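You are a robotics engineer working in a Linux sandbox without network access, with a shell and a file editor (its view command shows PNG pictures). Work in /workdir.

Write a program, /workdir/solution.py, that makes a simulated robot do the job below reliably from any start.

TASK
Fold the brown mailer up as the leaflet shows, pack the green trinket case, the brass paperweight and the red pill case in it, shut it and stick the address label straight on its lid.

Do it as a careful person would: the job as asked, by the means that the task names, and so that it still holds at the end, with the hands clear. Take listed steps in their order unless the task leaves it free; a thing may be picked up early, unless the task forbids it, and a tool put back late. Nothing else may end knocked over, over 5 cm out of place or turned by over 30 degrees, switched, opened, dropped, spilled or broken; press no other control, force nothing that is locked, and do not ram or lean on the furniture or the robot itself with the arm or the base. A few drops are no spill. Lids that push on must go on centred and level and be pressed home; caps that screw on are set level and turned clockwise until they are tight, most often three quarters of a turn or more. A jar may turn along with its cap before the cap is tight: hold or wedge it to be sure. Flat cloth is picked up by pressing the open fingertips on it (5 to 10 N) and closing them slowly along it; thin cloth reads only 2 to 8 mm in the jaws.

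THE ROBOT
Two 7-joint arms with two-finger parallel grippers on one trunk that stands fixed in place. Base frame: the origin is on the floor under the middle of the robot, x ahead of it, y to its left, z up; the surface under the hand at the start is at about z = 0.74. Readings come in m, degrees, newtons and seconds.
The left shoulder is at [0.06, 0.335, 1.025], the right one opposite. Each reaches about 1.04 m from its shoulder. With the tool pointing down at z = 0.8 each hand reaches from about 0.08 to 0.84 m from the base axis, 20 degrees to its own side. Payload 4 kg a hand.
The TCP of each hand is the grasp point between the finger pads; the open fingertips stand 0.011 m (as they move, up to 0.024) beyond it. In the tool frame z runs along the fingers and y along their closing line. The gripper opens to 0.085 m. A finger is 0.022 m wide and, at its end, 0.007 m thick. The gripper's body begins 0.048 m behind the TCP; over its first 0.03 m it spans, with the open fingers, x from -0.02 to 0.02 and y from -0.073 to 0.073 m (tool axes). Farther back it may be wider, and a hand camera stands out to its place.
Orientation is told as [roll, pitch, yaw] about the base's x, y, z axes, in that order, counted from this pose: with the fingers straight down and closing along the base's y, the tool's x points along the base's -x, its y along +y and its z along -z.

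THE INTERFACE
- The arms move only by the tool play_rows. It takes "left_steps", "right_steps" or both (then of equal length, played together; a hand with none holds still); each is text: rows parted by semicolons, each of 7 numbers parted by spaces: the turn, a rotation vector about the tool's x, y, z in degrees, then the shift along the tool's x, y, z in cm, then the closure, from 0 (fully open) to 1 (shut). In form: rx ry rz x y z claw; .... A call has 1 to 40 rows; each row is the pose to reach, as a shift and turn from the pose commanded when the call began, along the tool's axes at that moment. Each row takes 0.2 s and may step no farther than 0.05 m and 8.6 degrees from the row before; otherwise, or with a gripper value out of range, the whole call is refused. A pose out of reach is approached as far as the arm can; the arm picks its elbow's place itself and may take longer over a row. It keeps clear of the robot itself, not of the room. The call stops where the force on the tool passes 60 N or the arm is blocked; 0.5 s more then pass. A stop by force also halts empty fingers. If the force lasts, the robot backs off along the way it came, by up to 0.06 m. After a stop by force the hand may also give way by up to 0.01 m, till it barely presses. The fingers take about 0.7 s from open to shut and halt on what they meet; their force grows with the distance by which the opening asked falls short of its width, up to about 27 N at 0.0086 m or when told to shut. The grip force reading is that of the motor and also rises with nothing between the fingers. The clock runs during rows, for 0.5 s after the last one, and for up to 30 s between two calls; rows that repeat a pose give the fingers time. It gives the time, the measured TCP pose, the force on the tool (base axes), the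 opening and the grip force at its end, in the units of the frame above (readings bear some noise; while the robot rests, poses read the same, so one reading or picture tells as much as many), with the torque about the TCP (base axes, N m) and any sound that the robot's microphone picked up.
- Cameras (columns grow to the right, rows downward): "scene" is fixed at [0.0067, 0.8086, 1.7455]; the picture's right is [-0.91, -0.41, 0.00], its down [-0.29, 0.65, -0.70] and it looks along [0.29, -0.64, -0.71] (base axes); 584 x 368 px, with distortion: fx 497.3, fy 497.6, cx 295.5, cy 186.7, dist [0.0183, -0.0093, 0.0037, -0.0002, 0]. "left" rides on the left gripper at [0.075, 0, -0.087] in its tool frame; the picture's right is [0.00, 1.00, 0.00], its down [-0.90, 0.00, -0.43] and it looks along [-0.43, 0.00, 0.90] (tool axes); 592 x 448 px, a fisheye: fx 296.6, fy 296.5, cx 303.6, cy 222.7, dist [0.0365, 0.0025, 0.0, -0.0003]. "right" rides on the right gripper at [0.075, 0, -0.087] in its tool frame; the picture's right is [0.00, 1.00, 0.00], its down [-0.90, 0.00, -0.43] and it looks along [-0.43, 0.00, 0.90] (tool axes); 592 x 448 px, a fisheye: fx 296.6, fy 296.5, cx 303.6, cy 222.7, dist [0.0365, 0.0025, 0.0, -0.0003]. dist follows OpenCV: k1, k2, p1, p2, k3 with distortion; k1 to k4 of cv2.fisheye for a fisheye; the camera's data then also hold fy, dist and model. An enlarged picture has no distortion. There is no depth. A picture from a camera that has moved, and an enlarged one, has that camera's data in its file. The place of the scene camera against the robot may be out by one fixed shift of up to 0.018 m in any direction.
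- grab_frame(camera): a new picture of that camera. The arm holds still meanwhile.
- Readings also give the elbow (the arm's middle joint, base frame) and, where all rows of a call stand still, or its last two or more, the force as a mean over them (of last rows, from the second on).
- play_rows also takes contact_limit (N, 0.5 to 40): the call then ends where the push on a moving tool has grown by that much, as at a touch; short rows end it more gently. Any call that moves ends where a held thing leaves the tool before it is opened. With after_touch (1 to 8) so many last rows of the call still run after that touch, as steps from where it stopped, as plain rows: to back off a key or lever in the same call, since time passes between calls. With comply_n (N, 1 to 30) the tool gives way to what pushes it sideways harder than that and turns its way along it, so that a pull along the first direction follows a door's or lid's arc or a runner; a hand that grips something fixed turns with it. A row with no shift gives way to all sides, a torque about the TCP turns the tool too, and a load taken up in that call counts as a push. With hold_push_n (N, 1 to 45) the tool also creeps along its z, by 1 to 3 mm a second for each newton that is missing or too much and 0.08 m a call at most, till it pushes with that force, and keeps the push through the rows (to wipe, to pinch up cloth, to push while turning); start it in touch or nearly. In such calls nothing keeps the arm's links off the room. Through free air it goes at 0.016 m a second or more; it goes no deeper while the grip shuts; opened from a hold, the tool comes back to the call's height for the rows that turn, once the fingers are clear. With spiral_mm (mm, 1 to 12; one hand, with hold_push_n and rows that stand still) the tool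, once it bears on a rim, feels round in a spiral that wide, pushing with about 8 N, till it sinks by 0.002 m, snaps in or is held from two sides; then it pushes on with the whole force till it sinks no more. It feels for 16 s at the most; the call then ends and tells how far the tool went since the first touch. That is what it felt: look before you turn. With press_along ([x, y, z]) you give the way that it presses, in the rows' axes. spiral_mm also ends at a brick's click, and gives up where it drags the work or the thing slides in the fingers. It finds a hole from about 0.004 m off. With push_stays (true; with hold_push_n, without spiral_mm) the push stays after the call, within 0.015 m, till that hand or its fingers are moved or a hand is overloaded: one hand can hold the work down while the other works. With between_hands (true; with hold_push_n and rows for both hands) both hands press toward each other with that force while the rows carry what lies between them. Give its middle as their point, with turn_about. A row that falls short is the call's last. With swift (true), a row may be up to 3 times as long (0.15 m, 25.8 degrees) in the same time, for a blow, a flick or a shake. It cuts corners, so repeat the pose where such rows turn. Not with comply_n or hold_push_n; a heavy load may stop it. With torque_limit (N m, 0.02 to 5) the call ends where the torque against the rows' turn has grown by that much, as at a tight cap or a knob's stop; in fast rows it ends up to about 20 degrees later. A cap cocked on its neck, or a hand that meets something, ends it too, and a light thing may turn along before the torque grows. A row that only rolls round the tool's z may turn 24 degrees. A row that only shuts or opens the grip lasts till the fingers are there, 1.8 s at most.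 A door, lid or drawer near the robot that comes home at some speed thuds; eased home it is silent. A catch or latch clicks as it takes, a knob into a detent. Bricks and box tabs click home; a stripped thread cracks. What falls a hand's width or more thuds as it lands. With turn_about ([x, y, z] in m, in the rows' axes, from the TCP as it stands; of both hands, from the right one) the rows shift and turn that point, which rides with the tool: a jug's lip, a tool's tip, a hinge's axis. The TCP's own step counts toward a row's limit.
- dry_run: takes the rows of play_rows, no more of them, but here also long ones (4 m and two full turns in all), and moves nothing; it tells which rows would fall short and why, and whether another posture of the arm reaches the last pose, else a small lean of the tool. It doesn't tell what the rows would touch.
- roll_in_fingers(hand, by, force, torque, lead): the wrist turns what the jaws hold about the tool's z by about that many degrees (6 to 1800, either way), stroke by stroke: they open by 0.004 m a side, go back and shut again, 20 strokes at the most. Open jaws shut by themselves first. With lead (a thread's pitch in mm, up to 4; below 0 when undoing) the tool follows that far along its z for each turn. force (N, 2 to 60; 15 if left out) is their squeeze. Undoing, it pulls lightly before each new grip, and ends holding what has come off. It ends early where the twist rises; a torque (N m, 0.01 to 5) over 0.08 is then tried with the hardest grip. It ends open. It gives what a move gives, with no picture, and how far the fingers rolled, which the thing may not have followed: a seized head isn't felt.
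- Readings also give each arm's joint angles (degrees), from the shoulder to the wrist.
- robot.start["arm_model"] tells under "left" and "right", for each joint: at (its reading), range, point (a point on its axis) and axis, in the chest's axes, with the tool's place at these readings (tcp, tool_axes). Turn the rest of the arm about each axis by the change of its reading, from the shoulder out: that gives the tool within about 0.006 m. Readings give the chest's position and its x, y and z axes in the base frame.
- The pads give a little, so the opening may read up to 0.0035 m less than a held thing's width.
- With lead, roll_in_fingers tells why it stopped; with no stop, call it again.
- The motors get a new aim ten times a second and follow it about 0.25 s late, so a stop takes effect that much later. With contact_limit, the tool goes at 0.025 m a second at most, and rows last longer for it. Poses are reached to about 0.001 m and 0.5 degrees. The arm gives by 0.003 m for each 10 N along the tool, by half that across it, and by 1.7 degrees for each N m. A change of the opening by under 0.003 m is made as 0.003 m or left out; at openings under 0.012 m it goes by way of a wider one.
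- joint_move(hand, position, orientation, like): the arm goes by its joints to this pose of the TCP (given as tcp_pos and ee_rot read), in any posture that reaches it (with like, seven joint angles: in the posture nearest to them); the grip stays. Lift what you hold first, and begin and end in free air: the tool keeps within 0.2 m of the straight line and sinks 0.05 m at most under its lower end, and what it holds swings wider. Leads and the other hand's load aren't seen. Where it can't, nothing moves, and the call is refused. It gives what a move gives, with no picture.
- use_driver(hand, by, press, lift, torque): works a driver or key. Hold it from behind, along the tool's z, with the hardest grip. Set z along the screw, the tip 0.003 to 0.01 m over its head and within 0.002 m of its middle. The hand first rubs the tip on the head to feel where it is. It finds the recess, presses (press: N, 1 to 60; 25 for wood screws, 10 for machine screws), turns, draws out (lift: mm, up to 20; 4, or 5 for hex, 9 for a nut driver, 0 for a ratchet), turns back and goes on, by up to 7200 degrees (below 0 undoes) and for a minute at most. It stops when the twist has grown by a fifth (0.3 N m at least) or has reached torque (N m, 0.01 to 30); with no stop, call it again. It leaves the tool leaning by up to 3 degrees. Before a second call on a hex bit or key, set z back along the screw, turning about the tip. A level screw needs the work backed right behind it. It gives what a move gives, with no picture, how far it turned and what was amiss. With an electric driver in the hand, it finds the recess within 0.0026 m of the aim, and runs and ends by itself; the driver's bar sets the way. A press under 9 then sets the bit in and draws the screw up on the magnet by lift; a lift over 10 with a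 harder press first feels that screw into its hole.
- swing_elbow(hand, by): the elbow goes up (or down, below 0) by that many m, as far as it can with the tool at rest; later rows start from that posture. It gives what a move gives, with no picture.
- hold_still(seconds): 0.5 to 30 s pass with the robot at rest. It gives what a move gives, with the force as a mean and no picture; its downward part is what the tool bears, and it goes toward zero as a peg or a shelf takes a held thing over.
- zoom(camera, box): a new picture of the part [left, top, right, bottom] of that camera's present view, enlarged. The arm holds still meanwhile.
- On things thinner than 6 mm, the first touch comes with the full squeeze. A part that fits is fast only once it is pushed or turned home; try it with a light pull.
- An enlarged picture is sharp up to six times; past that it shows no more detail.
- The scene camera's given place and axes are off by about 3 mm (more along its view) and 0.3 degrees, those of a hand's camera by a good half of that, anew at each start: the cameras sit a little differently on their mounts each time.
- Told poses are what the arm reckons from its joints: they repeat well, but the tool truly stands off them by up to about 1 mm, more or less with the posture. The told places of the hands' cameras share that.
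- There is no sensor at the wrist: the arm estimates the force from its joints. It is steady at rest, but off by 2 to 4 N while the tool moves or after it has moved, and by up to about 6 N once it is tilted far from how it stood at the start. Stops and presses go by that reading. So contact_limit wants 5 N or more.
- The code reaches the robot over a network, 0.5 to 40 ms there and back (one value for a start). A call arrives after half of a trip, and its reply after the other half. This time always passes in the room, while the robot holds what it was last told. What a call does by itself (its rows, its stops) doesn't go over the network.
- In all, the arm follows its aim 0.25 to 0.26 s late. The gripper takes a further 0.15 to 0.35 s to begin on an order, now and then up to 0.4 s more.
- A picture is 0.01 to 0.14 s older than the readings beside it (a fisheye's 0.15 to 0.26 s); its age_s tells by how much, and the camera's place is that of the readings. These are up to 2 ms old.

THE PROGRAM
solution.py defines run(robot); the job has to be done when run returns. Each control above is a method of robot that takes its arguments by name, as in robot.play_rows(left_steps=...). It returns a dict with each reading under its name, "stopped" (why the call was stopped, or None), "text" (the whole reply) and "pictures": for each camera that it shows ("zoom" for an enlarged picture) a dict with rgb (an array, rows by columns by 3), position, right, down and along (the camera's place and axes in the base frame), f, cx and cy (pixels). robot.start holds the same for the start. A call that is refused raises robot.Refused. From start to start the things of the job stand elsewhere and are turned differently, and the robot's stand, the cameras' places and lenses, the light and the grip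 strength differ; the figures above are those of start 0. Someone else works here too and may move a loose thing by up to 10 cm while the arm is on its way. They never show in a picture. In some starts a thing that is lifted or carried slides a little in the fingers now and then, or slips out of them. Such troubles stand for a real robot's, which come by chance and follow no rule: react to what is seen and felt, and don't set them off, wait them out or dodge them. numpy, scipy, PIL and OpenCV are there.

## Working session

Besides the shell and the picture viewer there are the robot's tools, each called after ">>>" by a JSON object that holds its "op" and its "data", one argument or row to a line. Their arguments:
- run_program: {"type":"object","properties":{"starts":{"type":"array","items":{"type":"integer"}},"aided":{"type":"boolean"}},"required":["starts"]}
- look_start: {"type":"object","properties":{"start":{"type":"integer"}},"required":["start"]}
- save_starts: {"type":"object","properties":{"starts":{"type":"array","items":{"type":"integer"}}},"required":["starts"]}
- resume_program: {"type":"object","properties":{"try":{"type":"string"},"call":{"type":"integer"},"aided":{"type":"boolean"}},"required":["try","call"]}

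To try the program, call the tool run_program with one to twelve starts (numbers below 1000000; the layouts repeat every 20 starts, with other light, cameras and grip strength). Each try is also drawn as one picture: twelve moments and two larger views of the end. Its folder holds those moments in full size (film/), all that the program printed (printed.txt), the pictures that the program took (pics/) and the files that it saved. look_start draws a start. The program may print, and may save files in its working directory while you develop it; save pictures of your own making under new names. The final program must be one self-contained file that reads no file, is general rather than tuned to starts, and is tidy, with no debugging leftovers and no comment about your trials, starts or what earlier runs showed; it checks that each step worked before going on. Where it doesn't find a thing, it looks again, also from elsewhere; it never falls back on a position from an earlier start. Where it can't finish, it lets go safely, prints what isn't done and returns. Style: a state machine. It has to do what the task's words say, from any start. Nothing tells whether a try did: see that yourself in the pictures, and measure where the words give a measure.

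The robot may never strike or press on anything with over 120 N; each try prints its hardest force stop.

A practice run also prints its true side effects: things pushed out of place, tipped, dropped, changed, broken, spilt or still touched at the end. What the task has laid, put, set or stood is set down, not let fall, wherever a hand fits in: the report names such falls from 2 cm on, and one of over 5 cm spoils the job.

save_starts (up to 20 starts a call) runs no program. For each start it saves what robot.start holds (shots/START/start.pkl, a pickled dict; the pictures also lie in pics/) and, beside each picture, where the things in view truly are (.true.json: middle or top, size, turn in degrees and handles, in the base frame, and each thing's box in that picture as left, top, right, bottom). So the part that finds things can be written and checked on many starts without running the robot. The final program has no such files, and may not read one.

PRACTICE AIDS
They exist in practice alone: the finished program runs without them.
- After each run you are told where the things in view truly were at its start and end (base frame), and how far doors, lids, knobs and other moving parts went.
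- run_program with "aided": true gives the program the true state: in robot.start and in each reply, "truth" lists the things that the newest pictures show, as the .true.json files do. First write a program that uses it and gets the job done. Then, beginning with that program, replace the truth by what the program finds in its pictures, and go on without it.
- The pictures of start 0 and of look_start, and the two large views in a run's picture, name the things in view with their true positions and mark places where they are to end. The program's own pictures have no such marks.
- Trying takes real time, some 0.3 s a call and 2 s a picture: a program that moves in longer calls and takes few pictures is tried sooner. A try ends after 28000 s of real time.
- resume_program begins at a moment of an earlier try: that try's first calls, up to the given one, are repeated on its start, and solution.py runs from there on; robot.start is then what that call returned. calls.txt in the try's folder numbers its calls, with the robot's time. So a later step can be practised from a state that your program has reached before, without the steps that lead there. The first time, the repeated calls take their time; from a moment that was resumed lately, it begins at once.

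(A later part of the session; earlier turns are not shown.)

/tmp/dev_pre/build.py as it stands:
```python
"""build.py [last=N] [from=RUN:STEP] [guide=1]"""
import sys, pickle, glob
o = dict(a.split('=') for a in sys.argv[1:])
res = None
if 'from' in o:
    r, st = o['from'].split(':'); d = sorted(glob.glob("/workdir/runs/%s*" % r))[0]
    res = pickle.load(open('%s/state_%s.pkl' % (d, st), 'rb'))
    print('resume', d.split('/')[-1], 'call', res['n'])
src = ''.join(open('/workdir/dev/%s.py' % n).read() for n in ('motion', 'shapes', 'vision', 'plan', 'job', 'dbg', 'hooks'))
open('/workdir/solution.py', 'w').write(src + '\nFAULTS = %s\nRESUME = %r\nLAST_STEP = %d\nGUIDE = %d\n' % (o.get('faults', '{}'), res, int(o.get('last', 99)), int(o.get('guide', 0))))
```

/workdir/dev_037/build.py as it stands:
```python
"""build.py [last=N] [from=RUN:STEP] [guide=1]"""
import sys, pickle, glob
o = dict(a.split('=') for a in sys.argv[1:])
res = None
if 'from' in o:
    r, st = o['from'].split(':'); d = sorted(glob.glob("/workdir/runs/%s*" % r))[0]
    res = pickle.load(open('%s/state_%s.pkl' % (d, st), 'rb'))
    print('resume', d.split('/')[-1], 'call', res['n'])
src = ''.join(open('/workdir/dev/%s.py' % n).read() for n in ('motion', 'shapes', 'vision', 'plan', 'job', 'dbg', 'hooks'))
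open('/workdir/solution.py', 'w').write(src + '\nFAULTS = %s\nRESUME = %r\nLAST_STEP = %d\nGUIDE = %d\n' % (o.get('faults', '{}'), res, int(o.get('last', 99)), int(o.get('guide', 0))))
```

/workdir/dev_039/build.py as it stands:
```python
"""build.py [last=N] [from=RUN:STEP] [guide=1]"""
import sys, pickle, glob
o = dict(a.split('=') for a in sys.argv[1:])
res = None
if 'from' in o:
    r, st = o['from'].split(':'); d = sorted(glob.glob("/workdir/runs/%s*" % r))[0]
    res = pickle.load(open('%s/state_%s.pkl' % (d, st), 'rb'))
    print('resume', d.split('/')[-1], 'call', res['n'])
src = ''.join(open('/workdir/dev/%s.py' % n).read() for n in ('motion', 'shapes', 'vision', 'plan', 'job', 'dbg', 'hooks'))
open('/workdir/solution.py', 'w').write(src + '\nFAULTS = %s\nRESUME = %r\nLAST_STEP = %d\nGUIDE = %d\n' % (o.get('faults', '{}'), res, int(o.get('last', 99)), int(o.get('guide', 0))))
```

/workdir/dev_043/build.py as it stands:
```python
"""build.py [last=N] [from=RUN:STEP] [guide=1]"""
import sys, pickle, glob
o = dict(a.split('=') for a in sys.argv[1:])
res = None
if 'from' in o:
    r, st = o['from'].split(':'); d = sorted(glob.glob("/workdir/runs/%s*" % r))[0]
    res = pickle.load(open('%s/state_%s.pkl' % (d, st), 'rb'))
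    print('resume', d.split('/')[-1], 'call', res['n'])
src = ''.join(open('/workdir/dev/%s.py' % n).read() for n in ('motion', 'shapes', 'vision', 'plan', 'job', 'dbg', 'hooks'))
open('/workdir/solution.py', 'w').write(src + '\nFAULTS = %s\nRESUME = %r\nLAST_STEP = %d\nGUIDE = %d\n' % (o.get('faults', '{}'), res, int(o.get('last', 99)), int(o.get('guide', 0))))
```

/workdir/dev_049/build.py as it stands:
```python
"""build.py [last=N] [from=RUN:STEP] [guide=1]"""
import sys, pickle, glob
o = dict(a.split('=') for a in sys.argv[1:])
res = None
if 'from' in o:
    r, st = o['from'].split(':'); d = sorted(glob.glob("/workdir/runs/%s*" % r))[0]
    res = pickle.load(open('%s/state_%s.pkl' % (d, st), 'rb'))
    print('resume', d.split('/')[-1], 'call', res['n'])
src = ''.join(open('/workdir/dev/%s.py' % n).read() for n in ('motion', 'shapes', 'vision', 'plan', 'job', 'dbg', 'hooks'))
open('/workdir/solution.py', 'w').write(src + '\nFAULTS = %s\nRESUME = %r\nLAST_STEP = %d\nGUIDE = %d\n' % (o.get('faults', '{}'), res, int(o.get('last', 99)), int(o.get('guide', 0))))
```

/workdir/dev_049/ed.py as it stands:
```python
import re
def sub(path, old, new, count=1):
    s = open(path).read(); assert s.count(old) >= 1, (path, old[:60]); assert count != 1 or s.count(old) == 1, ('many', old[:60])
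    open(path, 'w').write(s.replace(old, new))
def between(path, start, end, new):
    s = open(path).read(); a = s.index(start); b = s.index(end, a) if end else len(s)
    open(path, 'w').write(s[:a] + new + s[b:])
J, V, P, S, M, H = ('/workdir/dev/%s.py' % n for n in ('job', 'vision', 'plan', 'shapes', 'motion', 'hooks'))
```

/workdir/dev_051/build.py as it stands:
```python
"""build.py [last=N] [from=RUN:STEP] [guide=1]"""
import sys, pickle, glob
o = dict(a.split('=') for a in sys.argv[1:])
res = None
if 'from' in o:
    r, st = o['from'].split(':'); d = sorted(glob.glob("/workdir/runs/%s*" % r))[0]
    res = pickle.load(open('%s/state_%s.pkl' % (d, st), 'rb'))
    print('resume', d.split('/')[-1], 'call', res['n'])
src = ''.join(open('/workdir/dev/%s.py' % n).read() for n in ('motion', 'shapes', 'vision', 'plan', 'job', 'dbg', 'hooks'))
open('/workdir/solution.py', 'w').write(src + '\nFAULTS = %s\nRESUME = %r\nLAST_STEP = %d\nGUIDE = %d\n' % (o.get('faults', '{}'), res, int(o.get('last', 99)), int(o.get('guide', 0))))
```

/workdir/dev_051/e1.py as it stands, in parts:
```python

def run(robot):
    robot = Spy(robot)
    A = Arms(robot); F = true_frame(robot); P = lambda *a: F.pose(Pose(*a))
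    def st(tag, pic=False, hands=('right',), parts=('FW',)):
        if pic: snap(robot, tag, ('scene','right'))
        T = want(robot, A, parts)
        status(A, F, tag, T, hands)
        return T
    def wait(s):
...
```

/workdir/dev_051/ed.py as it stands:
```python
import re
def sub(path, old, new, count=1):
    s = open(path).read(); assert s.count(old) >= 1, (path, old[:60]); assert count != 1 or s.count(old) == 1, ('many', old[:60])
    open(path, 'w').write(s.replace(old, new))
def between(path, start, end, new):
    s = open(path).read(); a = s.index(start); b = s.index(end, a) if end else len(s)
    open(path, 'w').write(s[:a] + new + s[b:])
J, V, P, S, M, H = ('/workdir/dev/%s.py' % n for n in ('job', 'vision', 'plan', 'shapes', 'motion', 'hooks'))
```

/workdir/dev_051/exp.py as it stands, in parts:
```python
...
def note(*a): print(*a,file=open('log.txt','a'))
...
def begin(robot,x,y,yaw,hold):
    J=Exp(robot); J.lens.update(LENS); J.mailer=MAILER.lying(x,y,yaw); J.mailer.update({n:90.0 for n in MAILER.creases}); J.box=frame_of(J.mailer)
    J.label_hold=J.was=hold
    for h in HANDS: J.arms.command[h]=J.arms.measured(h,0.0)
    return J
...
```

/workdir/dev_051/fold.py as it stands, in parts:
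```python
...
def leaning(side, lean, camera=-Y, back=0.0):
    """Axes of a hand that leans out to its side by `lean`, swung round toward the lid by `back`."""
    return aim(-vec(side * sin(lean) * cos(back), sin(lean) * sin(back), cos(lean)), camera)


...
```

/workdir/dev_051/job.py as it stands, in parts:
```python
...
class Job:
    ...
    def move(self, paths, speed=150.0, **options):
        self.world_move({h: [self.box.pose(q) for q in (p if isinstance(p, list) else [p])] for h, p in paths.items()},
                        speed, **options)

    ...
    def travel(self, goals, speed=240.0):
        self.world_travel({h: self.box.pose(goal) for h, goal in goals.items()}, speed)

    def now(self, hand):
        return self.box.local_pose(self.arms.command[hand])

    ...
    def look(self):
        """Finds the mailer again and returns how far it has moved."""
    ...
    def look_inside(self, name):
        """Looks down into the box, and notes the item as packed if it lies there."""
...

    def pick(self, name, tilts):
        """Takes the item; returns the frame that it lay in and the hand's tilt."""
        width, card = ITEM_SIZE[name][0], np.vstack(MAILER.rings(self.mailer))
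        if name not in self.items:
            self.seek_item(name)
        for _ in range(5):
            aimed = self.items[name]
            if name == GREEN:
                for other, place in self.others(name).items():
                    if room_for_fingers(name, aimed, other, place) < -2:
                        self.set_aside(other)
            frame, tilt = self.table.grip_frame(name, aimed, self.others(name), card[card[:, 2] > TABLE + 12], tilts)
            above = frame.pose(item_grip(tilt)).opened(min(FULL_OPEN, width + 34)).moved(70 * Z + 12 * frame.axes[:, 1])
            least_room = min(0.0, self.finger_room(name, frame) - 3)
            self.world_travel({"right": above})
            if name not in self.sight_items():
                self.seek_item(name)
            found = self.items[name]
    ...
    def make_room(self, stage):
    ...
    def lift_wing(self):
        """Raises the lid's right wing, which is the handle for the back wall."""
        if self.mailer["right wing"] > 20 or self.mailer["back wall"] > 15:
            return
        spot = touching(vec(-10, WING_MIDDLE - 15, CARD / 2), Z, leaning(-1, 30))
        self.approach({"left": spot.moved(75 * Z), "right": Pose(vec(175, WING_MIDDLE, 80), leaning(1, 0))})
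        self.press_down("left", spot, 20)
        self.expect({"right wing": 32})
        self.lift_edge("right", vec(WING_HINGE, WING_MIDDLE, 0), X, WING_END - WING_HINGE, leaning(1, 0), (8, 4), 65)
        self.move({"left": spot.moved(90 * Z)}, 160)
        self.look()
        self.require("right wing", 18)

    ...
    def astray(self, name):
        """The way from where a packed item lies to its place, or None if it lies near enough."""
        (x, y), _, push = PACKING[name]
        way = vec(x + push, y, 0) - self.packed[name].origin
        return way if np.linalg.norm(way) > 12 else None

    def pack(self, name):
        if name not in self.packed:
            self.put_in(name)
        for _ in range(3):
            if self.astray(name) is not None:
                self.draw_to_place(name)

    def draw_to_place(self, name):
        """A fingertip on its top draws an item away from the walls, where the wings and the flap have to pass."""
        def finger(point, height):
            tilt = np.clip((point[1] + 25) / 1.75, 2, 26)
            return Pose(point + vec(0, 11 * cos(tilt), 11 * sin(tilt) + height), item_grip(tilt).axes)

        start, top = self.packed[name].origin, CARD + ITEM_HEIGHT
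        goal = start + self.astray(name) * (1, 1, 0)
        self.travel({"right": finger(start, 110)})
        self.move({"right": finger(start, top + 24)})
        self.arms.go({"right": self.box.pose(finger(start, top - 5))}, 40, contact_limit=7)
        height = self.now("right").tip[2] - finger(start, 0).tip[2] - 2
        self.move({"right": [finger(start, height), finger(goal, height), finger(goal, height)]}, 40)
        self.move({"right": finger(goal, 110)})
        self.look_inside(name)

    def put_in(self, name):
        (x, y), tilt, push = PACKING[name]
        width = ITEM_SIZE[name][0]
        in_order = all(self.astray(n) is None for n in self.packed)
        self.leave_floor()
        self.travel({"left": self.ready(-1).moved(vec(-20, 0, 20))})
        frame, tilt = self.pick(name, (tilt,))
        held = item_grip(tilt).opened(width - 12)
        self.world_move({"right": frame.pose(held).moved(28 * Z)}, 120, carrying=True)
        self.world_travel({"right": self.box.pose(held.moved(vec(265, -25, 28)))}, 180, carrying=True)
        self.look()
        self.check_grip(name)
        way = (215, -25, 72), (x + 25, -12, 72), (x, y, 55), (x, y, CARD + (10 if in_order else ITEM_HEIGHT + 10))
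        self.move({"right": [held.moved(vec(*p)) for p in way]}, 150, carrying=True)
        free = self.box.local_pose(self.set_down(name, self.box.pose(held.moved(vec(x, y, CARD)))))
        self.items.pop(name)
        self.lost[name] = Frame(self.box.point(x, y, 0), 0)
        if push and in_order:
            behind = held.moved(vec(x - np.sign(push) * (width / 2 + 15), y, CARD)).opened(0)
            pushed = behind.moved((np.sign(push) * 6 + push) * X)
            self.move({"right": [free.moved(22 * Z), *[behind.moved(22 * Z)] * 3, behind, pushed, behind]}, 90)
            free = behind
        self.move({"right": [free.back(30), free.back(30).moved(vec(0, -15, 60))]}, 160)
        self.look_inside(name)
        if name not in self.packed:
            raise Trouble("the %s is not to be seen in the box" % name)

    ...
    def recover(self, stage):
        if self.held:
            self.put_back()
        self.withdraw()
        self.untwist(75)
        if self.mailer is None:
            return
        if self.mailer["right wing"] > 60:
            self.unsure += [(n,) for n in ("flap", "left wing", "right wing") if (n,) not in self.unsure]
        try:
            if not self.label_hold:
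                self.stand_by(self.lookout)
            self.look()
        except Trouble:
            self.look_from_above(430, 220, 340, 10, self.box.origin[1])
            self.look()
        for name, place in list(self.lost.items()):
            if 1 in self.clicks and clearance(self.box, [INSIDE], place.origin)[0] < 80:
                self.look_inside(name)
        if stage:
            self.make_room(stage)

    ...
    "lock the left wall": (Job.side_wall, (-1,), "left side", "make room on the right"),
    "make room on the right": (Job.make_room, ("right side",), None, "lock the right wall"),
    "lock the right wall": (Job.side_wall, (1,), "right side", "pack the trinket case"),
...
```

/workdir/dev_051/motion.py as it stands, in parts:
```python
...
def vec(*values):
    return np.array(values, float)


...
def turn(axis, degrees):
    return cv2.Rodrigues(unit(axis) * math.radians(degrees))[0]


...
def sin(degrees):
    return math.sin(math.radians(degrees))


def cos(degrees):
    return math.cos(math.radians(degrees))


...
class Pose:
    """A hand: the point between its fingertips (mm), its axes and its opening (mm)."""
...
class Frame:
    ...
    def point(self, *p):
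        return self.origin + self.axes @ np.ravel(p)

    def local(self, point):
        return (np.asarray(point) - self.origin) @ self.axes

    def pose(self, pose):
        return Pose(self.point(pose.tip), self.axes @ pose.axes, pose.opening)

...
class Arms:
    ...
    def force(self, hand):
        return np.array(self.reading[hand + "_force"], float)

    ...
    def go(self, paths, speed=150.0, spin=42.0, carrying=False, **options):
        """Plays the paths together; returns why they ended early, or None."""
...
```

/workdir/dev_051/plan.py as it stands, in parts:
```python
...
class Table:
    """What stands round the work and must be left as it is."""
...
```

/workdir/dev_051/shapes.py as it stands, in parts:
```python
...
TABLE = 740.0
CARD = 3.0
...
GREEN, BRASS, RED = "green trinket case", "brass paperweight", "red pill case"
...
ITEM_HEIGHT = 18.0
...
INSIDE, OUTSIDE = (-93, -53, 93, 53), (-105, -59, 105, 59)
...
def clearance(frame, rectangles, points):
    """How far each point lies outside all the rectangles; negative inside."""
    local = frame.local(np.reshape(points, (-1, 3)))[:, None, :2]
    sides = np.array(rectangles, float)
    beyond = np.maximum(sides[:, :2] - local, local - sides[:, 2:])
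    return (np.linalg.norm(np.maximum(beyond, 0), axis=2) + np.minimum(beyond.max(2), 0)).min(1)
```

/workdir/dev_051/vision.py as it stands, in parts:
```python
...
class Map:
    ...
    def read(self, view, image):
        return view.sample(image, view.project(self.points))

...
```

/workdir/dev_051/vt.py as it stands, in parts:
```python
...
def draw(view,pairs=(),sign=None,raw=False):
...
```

View /workdir/v.png

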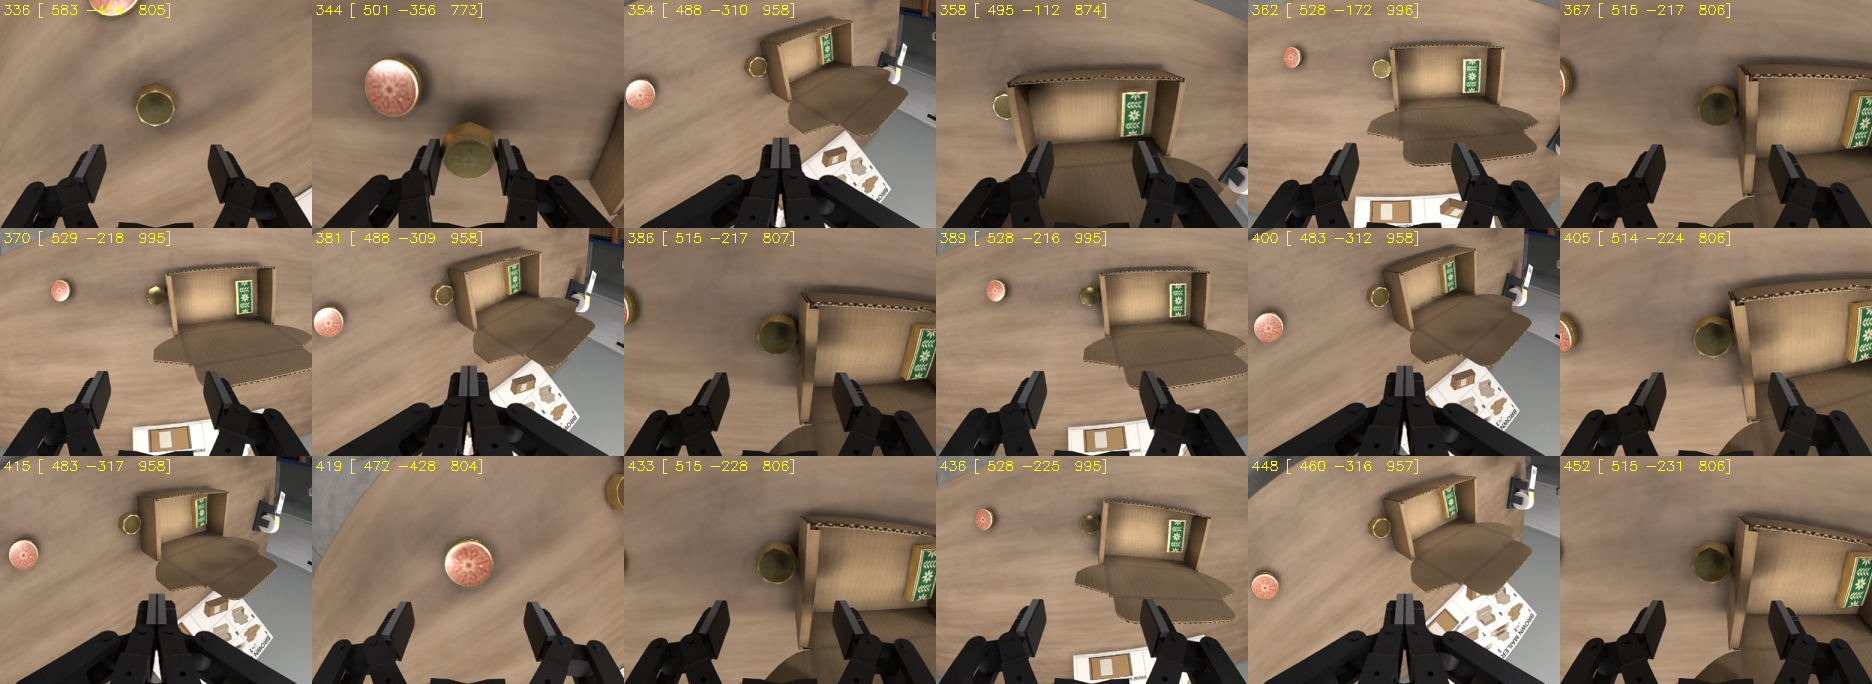

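```bash
cd /workdir; cat > /tmp/e.py <<'E'
exec(open('/workdir/dev/ed.py').read())
between(J,'    def draw_to_place(self, name):','    def put_in','')
sub(J,'''        if name not in self.packed:
            self.put_in(name)
        for _ in range(3):
            if self.astray(name) is not None:
                self.draw_to_place(name)
''','''        """Puts the item in, and draws it away from the walls, where the wings and the flap have to pass."""
        if name not in self.packed:
            self.put_in(name)
        for _ in range(3):
            if self.astray(name) is not None:
                self.draw(self.packed[name].origin, self.astray(name), CARD + ITEM_HEIGHT)
                self.look_inside(name)
''')
sub(J,'''    def pick(self, name, tilts):
''','''    def draw(self, start, way, top, lean=0.0):
        """A fingertip on its top draws the item that lies at `start` along `way`."""
        def finger(point, height):
            tilt = np.clip((point[1] + 25) / 1.75, 2, 26)
            return Pose(point + vec(0, 11 * cos(tilt), 11 * sin(tilt) + height), turn(X, tilt) @ leaning(1, lean))

        goal = start + way * (1, 1, 0)
        self.travel({"right": finger(start, 110)})
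        self.move({"right": finger(start, top + 24)})
        self.arms.go({"right": self.box.pose(finger(start, top - 5))}, 40, contact_limit=7)
        height = self.now("right").tip[2] - finger(start, 0).tip[2] - 2
        self.move({"right": [finger(start, height), finger(goal, height), finger(goal, height)]}, 40)
        self.move({"right": finger(goal, 110)})

    def draw_off_box(self, name):
        """Draws an item away that lies so near the box that the fingers would take a wall with it."""
        item = self.items[name]
        start = self.box.local(item.origin) * (1, 1, 0)
        way = (math.copysign(195, start[0] + 100) - start[0]) * X
        self.draw(start, way, ITEM_HEIGHT, math.copysign(12, way[0]))
        self.items[name] = Frame(item.origin + self.box.axes @ way, item.yaw)

    def pick(self, name, tilts):
''')
sub(J,'''        for _ in range(5):
            aimed = self.items[name]
''','''        for _ in range(5):
            if 1 in self.clicks and clearance(self.box, [OUTSIDE], self.items[name].origin)[0] < 60:
                self.draw_off_box(name)
            aimed = self.items[name]
''')
E
python3 /tmp/e.py; grep -n "self.clicks" dev/job.py; python3 - <<'E'
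import glob
calls=[l.split() for l in open('/workdir/runs/052_start133/calls.txt')]
g=[c for c in calls if c[-1]=='grab_frame']
F=sorted([f.split('/')[-1] for f in glob.glob('/workdir/runs/052_start133/pics/*.png') if '/000' not in f],key=lambda f:int(f.split('_')[0]))
print(len(g),len(F),[(c[0],f) for c,f in zip(g,F) if 335<=int(f.split('_')[0])<=372])
E
```

```text
27:        self.items, self.lost, self.packed, self.clicks = {}, {}, {}, {}
234:            if 1 in self.clicks and clearance(self.box, [OUTSIDE], self.items[name].origin)[0] < 60:
536:        again, self.arms.clicks = side in self.clicks, self.clicks.get(side, 0)
563:                self.clicks[side] = self.arms.clicks
564:            if self.clicks[side] >= 2:
571:        if self.clicks[side] >= 2:
575:        if self.clicks[side] < 2 and not again:
902:            if 1 in self.clicks and clearance(self.box, [INSIDE], place.origin)[0] < 80:
102 102 [('294', '336_right.png'), ('301', '343_left.png'), ('302', '344_right.png'), ('310', '353_left.png'), ('311', '354_right.png'), ('314', '357_left.png'), ('315', '358_right.png'), ('319', '362_right.png'), ('323', '367_right.png'), ('326', '370_right.png')]
```

```bash
cd /workdir && sed -i 's/self.items\[name\].origin)\[0\] < 60:/self.items[name].origin)[0] < 70:/' dev/job.py && python3 dev/surv.py 052_133 && cat > /tmp/x7.py <<'E'
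exec(MAIN.replace('def run(','def run0(')) if False else None
def run(robot):
    J=begin(robot,514,-92,-87,None)
    J.mailer.update({n:0.0 for n in ('lid','flap','left wing','right wing')})
    J.table=Table(332,Frame((605,348,TABLE),-113),np.array([[880.,y,TABLE] for y in range(-200,100,8)]))
    J.clicks={1:2,-1:2}; J.packed={GREEN:Frame((-54,10,0),0)}; J.items={RED:Frame((451,-430,TABLE),0)}; J.lost={BRASS:Frame((503,-185,TABLE),0)}
    draw=J.draw
    def spy(*a): note('draw',a); draw(*a); note('drawn; force',J.arms.force('right'))
    J.draw=spy
    J.look(); J.look_inside(BRASS)
    for name in (BRASS,RED):
        for k in range(3):
            try:
                if k: J.recover('right side')
                elif name==BRASS: J.make_room('right side')
                J.pack(name); note('ok',name,J.box.origin,J.box.yaw); break
            except (Trouble,robot.Refused) as t: note('trouble',name,t)
E
sed -i 1d /tmp/x7.py; python3 dev/exp.py 052_133 /tmp/x7.py
```

```text
052_133 edge 332 label [605. 349.] -112 leaflet n 610 xmin 880.0 [(566, 32, -83), (480, -60, -87), (510, -90, -87), (510, -90, -87)]
```

>>> {"op": "resume_program", "data": {
  "try": "052_start133",
  "call": 311
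}}

```text
start 133: the program ran to its end; ended at 628 s after 109 calls; force stops 0; side effects: none; picture: runs/053_start133/film.png
truly, at the start (base frame, m): brown mailer middle [0.565, 0.031, 0.741], turned -83.0 degrees; green trinket case middle [0.709, -0.298, 0.748], turned -13.0 degrees; brown mailer inside top [0.569, 0.032, 0.743], turned -83.0 degrees; brass paperweight middle [0.616, -0.246, 0.748], turned 73.0 degrees; red pill case middle [0.436, -0.376, 0.749], turned 5.0 degrees; address label middle [0.605, 0.348, 0.815], turned -113.0 degrees; brown mailer right inner wall middle [0.588, -0.164, 0.741], turned to 0.0 degrees (shut 90.0, open 0.0); brown mailer left front ear middle [0.467, 0.146, 0.741], turned to -0.0 degrees (shut 90.0, open 0.0); brown mailer right front ear middle [0.496, -0.102, 0.741], turned to -0.0 degrees (shut 90.0, open 0.0); brown mailer right wall top middle [0.584, -0.132, 0.741], turned to 0.0 degrees (shut 90.0, open 0.0); brown mailer right outer wall middle [0.58, -0.1, 0.741], turned to -0.0 degrees (shut 90.0, open 0.0); brown mailer left outer wall middle [0.55, 0.163, 0.741], turned to -0.0 degrees (shut 90.0, open 0.0); brown mailer left wall top middle [0.546, 0.195, 0.741], turned to 0.0 degrees (shut 90.0, open 0.0); brown mailer left inner wall middle [0.543, 0.227, 0.741], turned to 0.0 degrees (shut 90.0, open 0.0); brown mailer front wall middle [0.481, 0.022, 0.741], turned to 0.0 degrees (shut 90.0, open 0.0); brown mailer right back ear middle [0.663, -0.083, 0.741], turned to 0.0 degrees (shut 90.0, open 0.0)
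truly, at the end (base frame, m): brown mailer middle [0.513, -0.091, 0.741], turned -87.0 degrees; green trinket case middle [0.516, -0.036, 0.751], turned 94.0 degrees; brown mailer inside top [0.517, -0.091, 0.743], turned -87.0 degrees; brass paperweight middle [0.504, -0.147, 0.751], turned 116.0 degrees; red pill case middle [0.532, -0.099, 0.752], turned 77.0 degrees; address label middle [0.605, 0.348, 0.815], turned -113.0 degrees; brown mailer right lid wing middle [0.574, -0.201, 0.855], turned to 3.1 degrees (shut 90.0, open 0.0); brown mailer right wall top middle [0.518, -0.191, 0.799], turned to 92.8 degrees (shut 90.0, open 0.0); brown mailer left lid wing middle [0.564, 0.025, 0.855], turned to 0.1 degrees (shut 90.0, open 0.0); brown mailer right outer wall middle [0.518, -0.194, 0.771], turned to 89.5 degrees (shut 90.0, open 0.0); brown mailer right inner wall middle [0.517, -0.187, 0.771], turned to 86.5 degrees (shut 90.0, open 0.0); brown mailer right back ear middle [0.549, -0.189, 0.769], turned to 89.5 degrees (shut 90.0, open 0.0); brown mailer left wall top middle [0.508, 0.009, 0.799], turned to 91.1 degrees (shut 90.0, open 0.0); brown mailer left outer wall middle [0.507, 0.012, 0.771], turned to 89.5 degrees (shut 90.0, open 0.0); brown mailer left inner wall middle [0.508, 0.005, 0.771], turned to 88.2 degrees (shut 90.0, open 0.0); brown mailer left back ear middle [0.539, 0.011, 0.769], turned to 89.5 degrees (shut 90.0, open 0.0)
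truly, parts that move: brown mailer right inner wall turns from 90 (shut) to 0 (open) degrees: 0 at the start, 0 to 129.6 on the way, 86.5 at the end; brown mailer left front ear turns from 90 (shut) to 0 (open) degrees: -0 at the start, -73.8 to 150.2 on the way, 89.5 at the end; brown mailer right front ear turns from 90 (shut) to 0 (open) degrees: -0 at the start, -73.8 to 149.4 on the way, 89.5 at the end; brown mailer right wall top turns from 90 (shut) to 0 (open) degrees: 0 at the start, 0 to 92.8 on the way, 92.8 at the end; brown mailer right outer wall turns from 90 (shut) to 0 (open) degrees: -0 at the start, -0 to 90.5 on the way, 89.5 at the end; brown mailer left outer wall turns from 90 (shut) to 0 (open) degrees: -0 at the start, -0.1 to 90.5 on the way, 89.5 at the end; brown mailer left wall top turns from 90 (shut) to 0 (open) degrees: 0 at the start, 0 to 91.9 on the way, 91.1 at the end; brown mailer left inner wall turns from 90 (shut) to 0 (open) degrees: 0 at the start, 0 to 126.8 on the way, 88.2 at the end
```

```bash
cd /workdir && cat runs/053*/log.txt | cut -c1-300; cat dev/{motion,shapes,vision,plan,job,main}.py > solution.py
```

```text
draw (array([125.8089925 , -17.36363005,   0.        ]), array([69.1910075,  0.       ,  0.       ]), 18.0, 12.0)
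drawn; force [ 1.3 -1.   1.1]
ok brass paperweight [512.75584075 -90.44814269 740.        ] -87.07720706007338
trouble red pill case a move ended early (stopped in row 4 (right hand): the held thing left the tool; the commanded pose is now the measured one)
ok red pill case [512.89905512 -90.59904156 740.        ] -87.09705272128666
```

```bash
cd /workdir && cp -r dev dev_053 && cat dev/{motion,shapes,vision,plan,job,main}.py > /tmp/build.py && cmp /tmp/build.py solution.py && echo same; wc solution.py; awk 'length>120' solution.py | wc -l; python3 -c "import ast;ast.parse(open('solution.py').read());print('ok')"; grep -n "draw_to_place\|open(\|pickle\|imwrite\|truth" solution.py
```

```text
same
 1917 11562 96657 solution.py
0
ok
```

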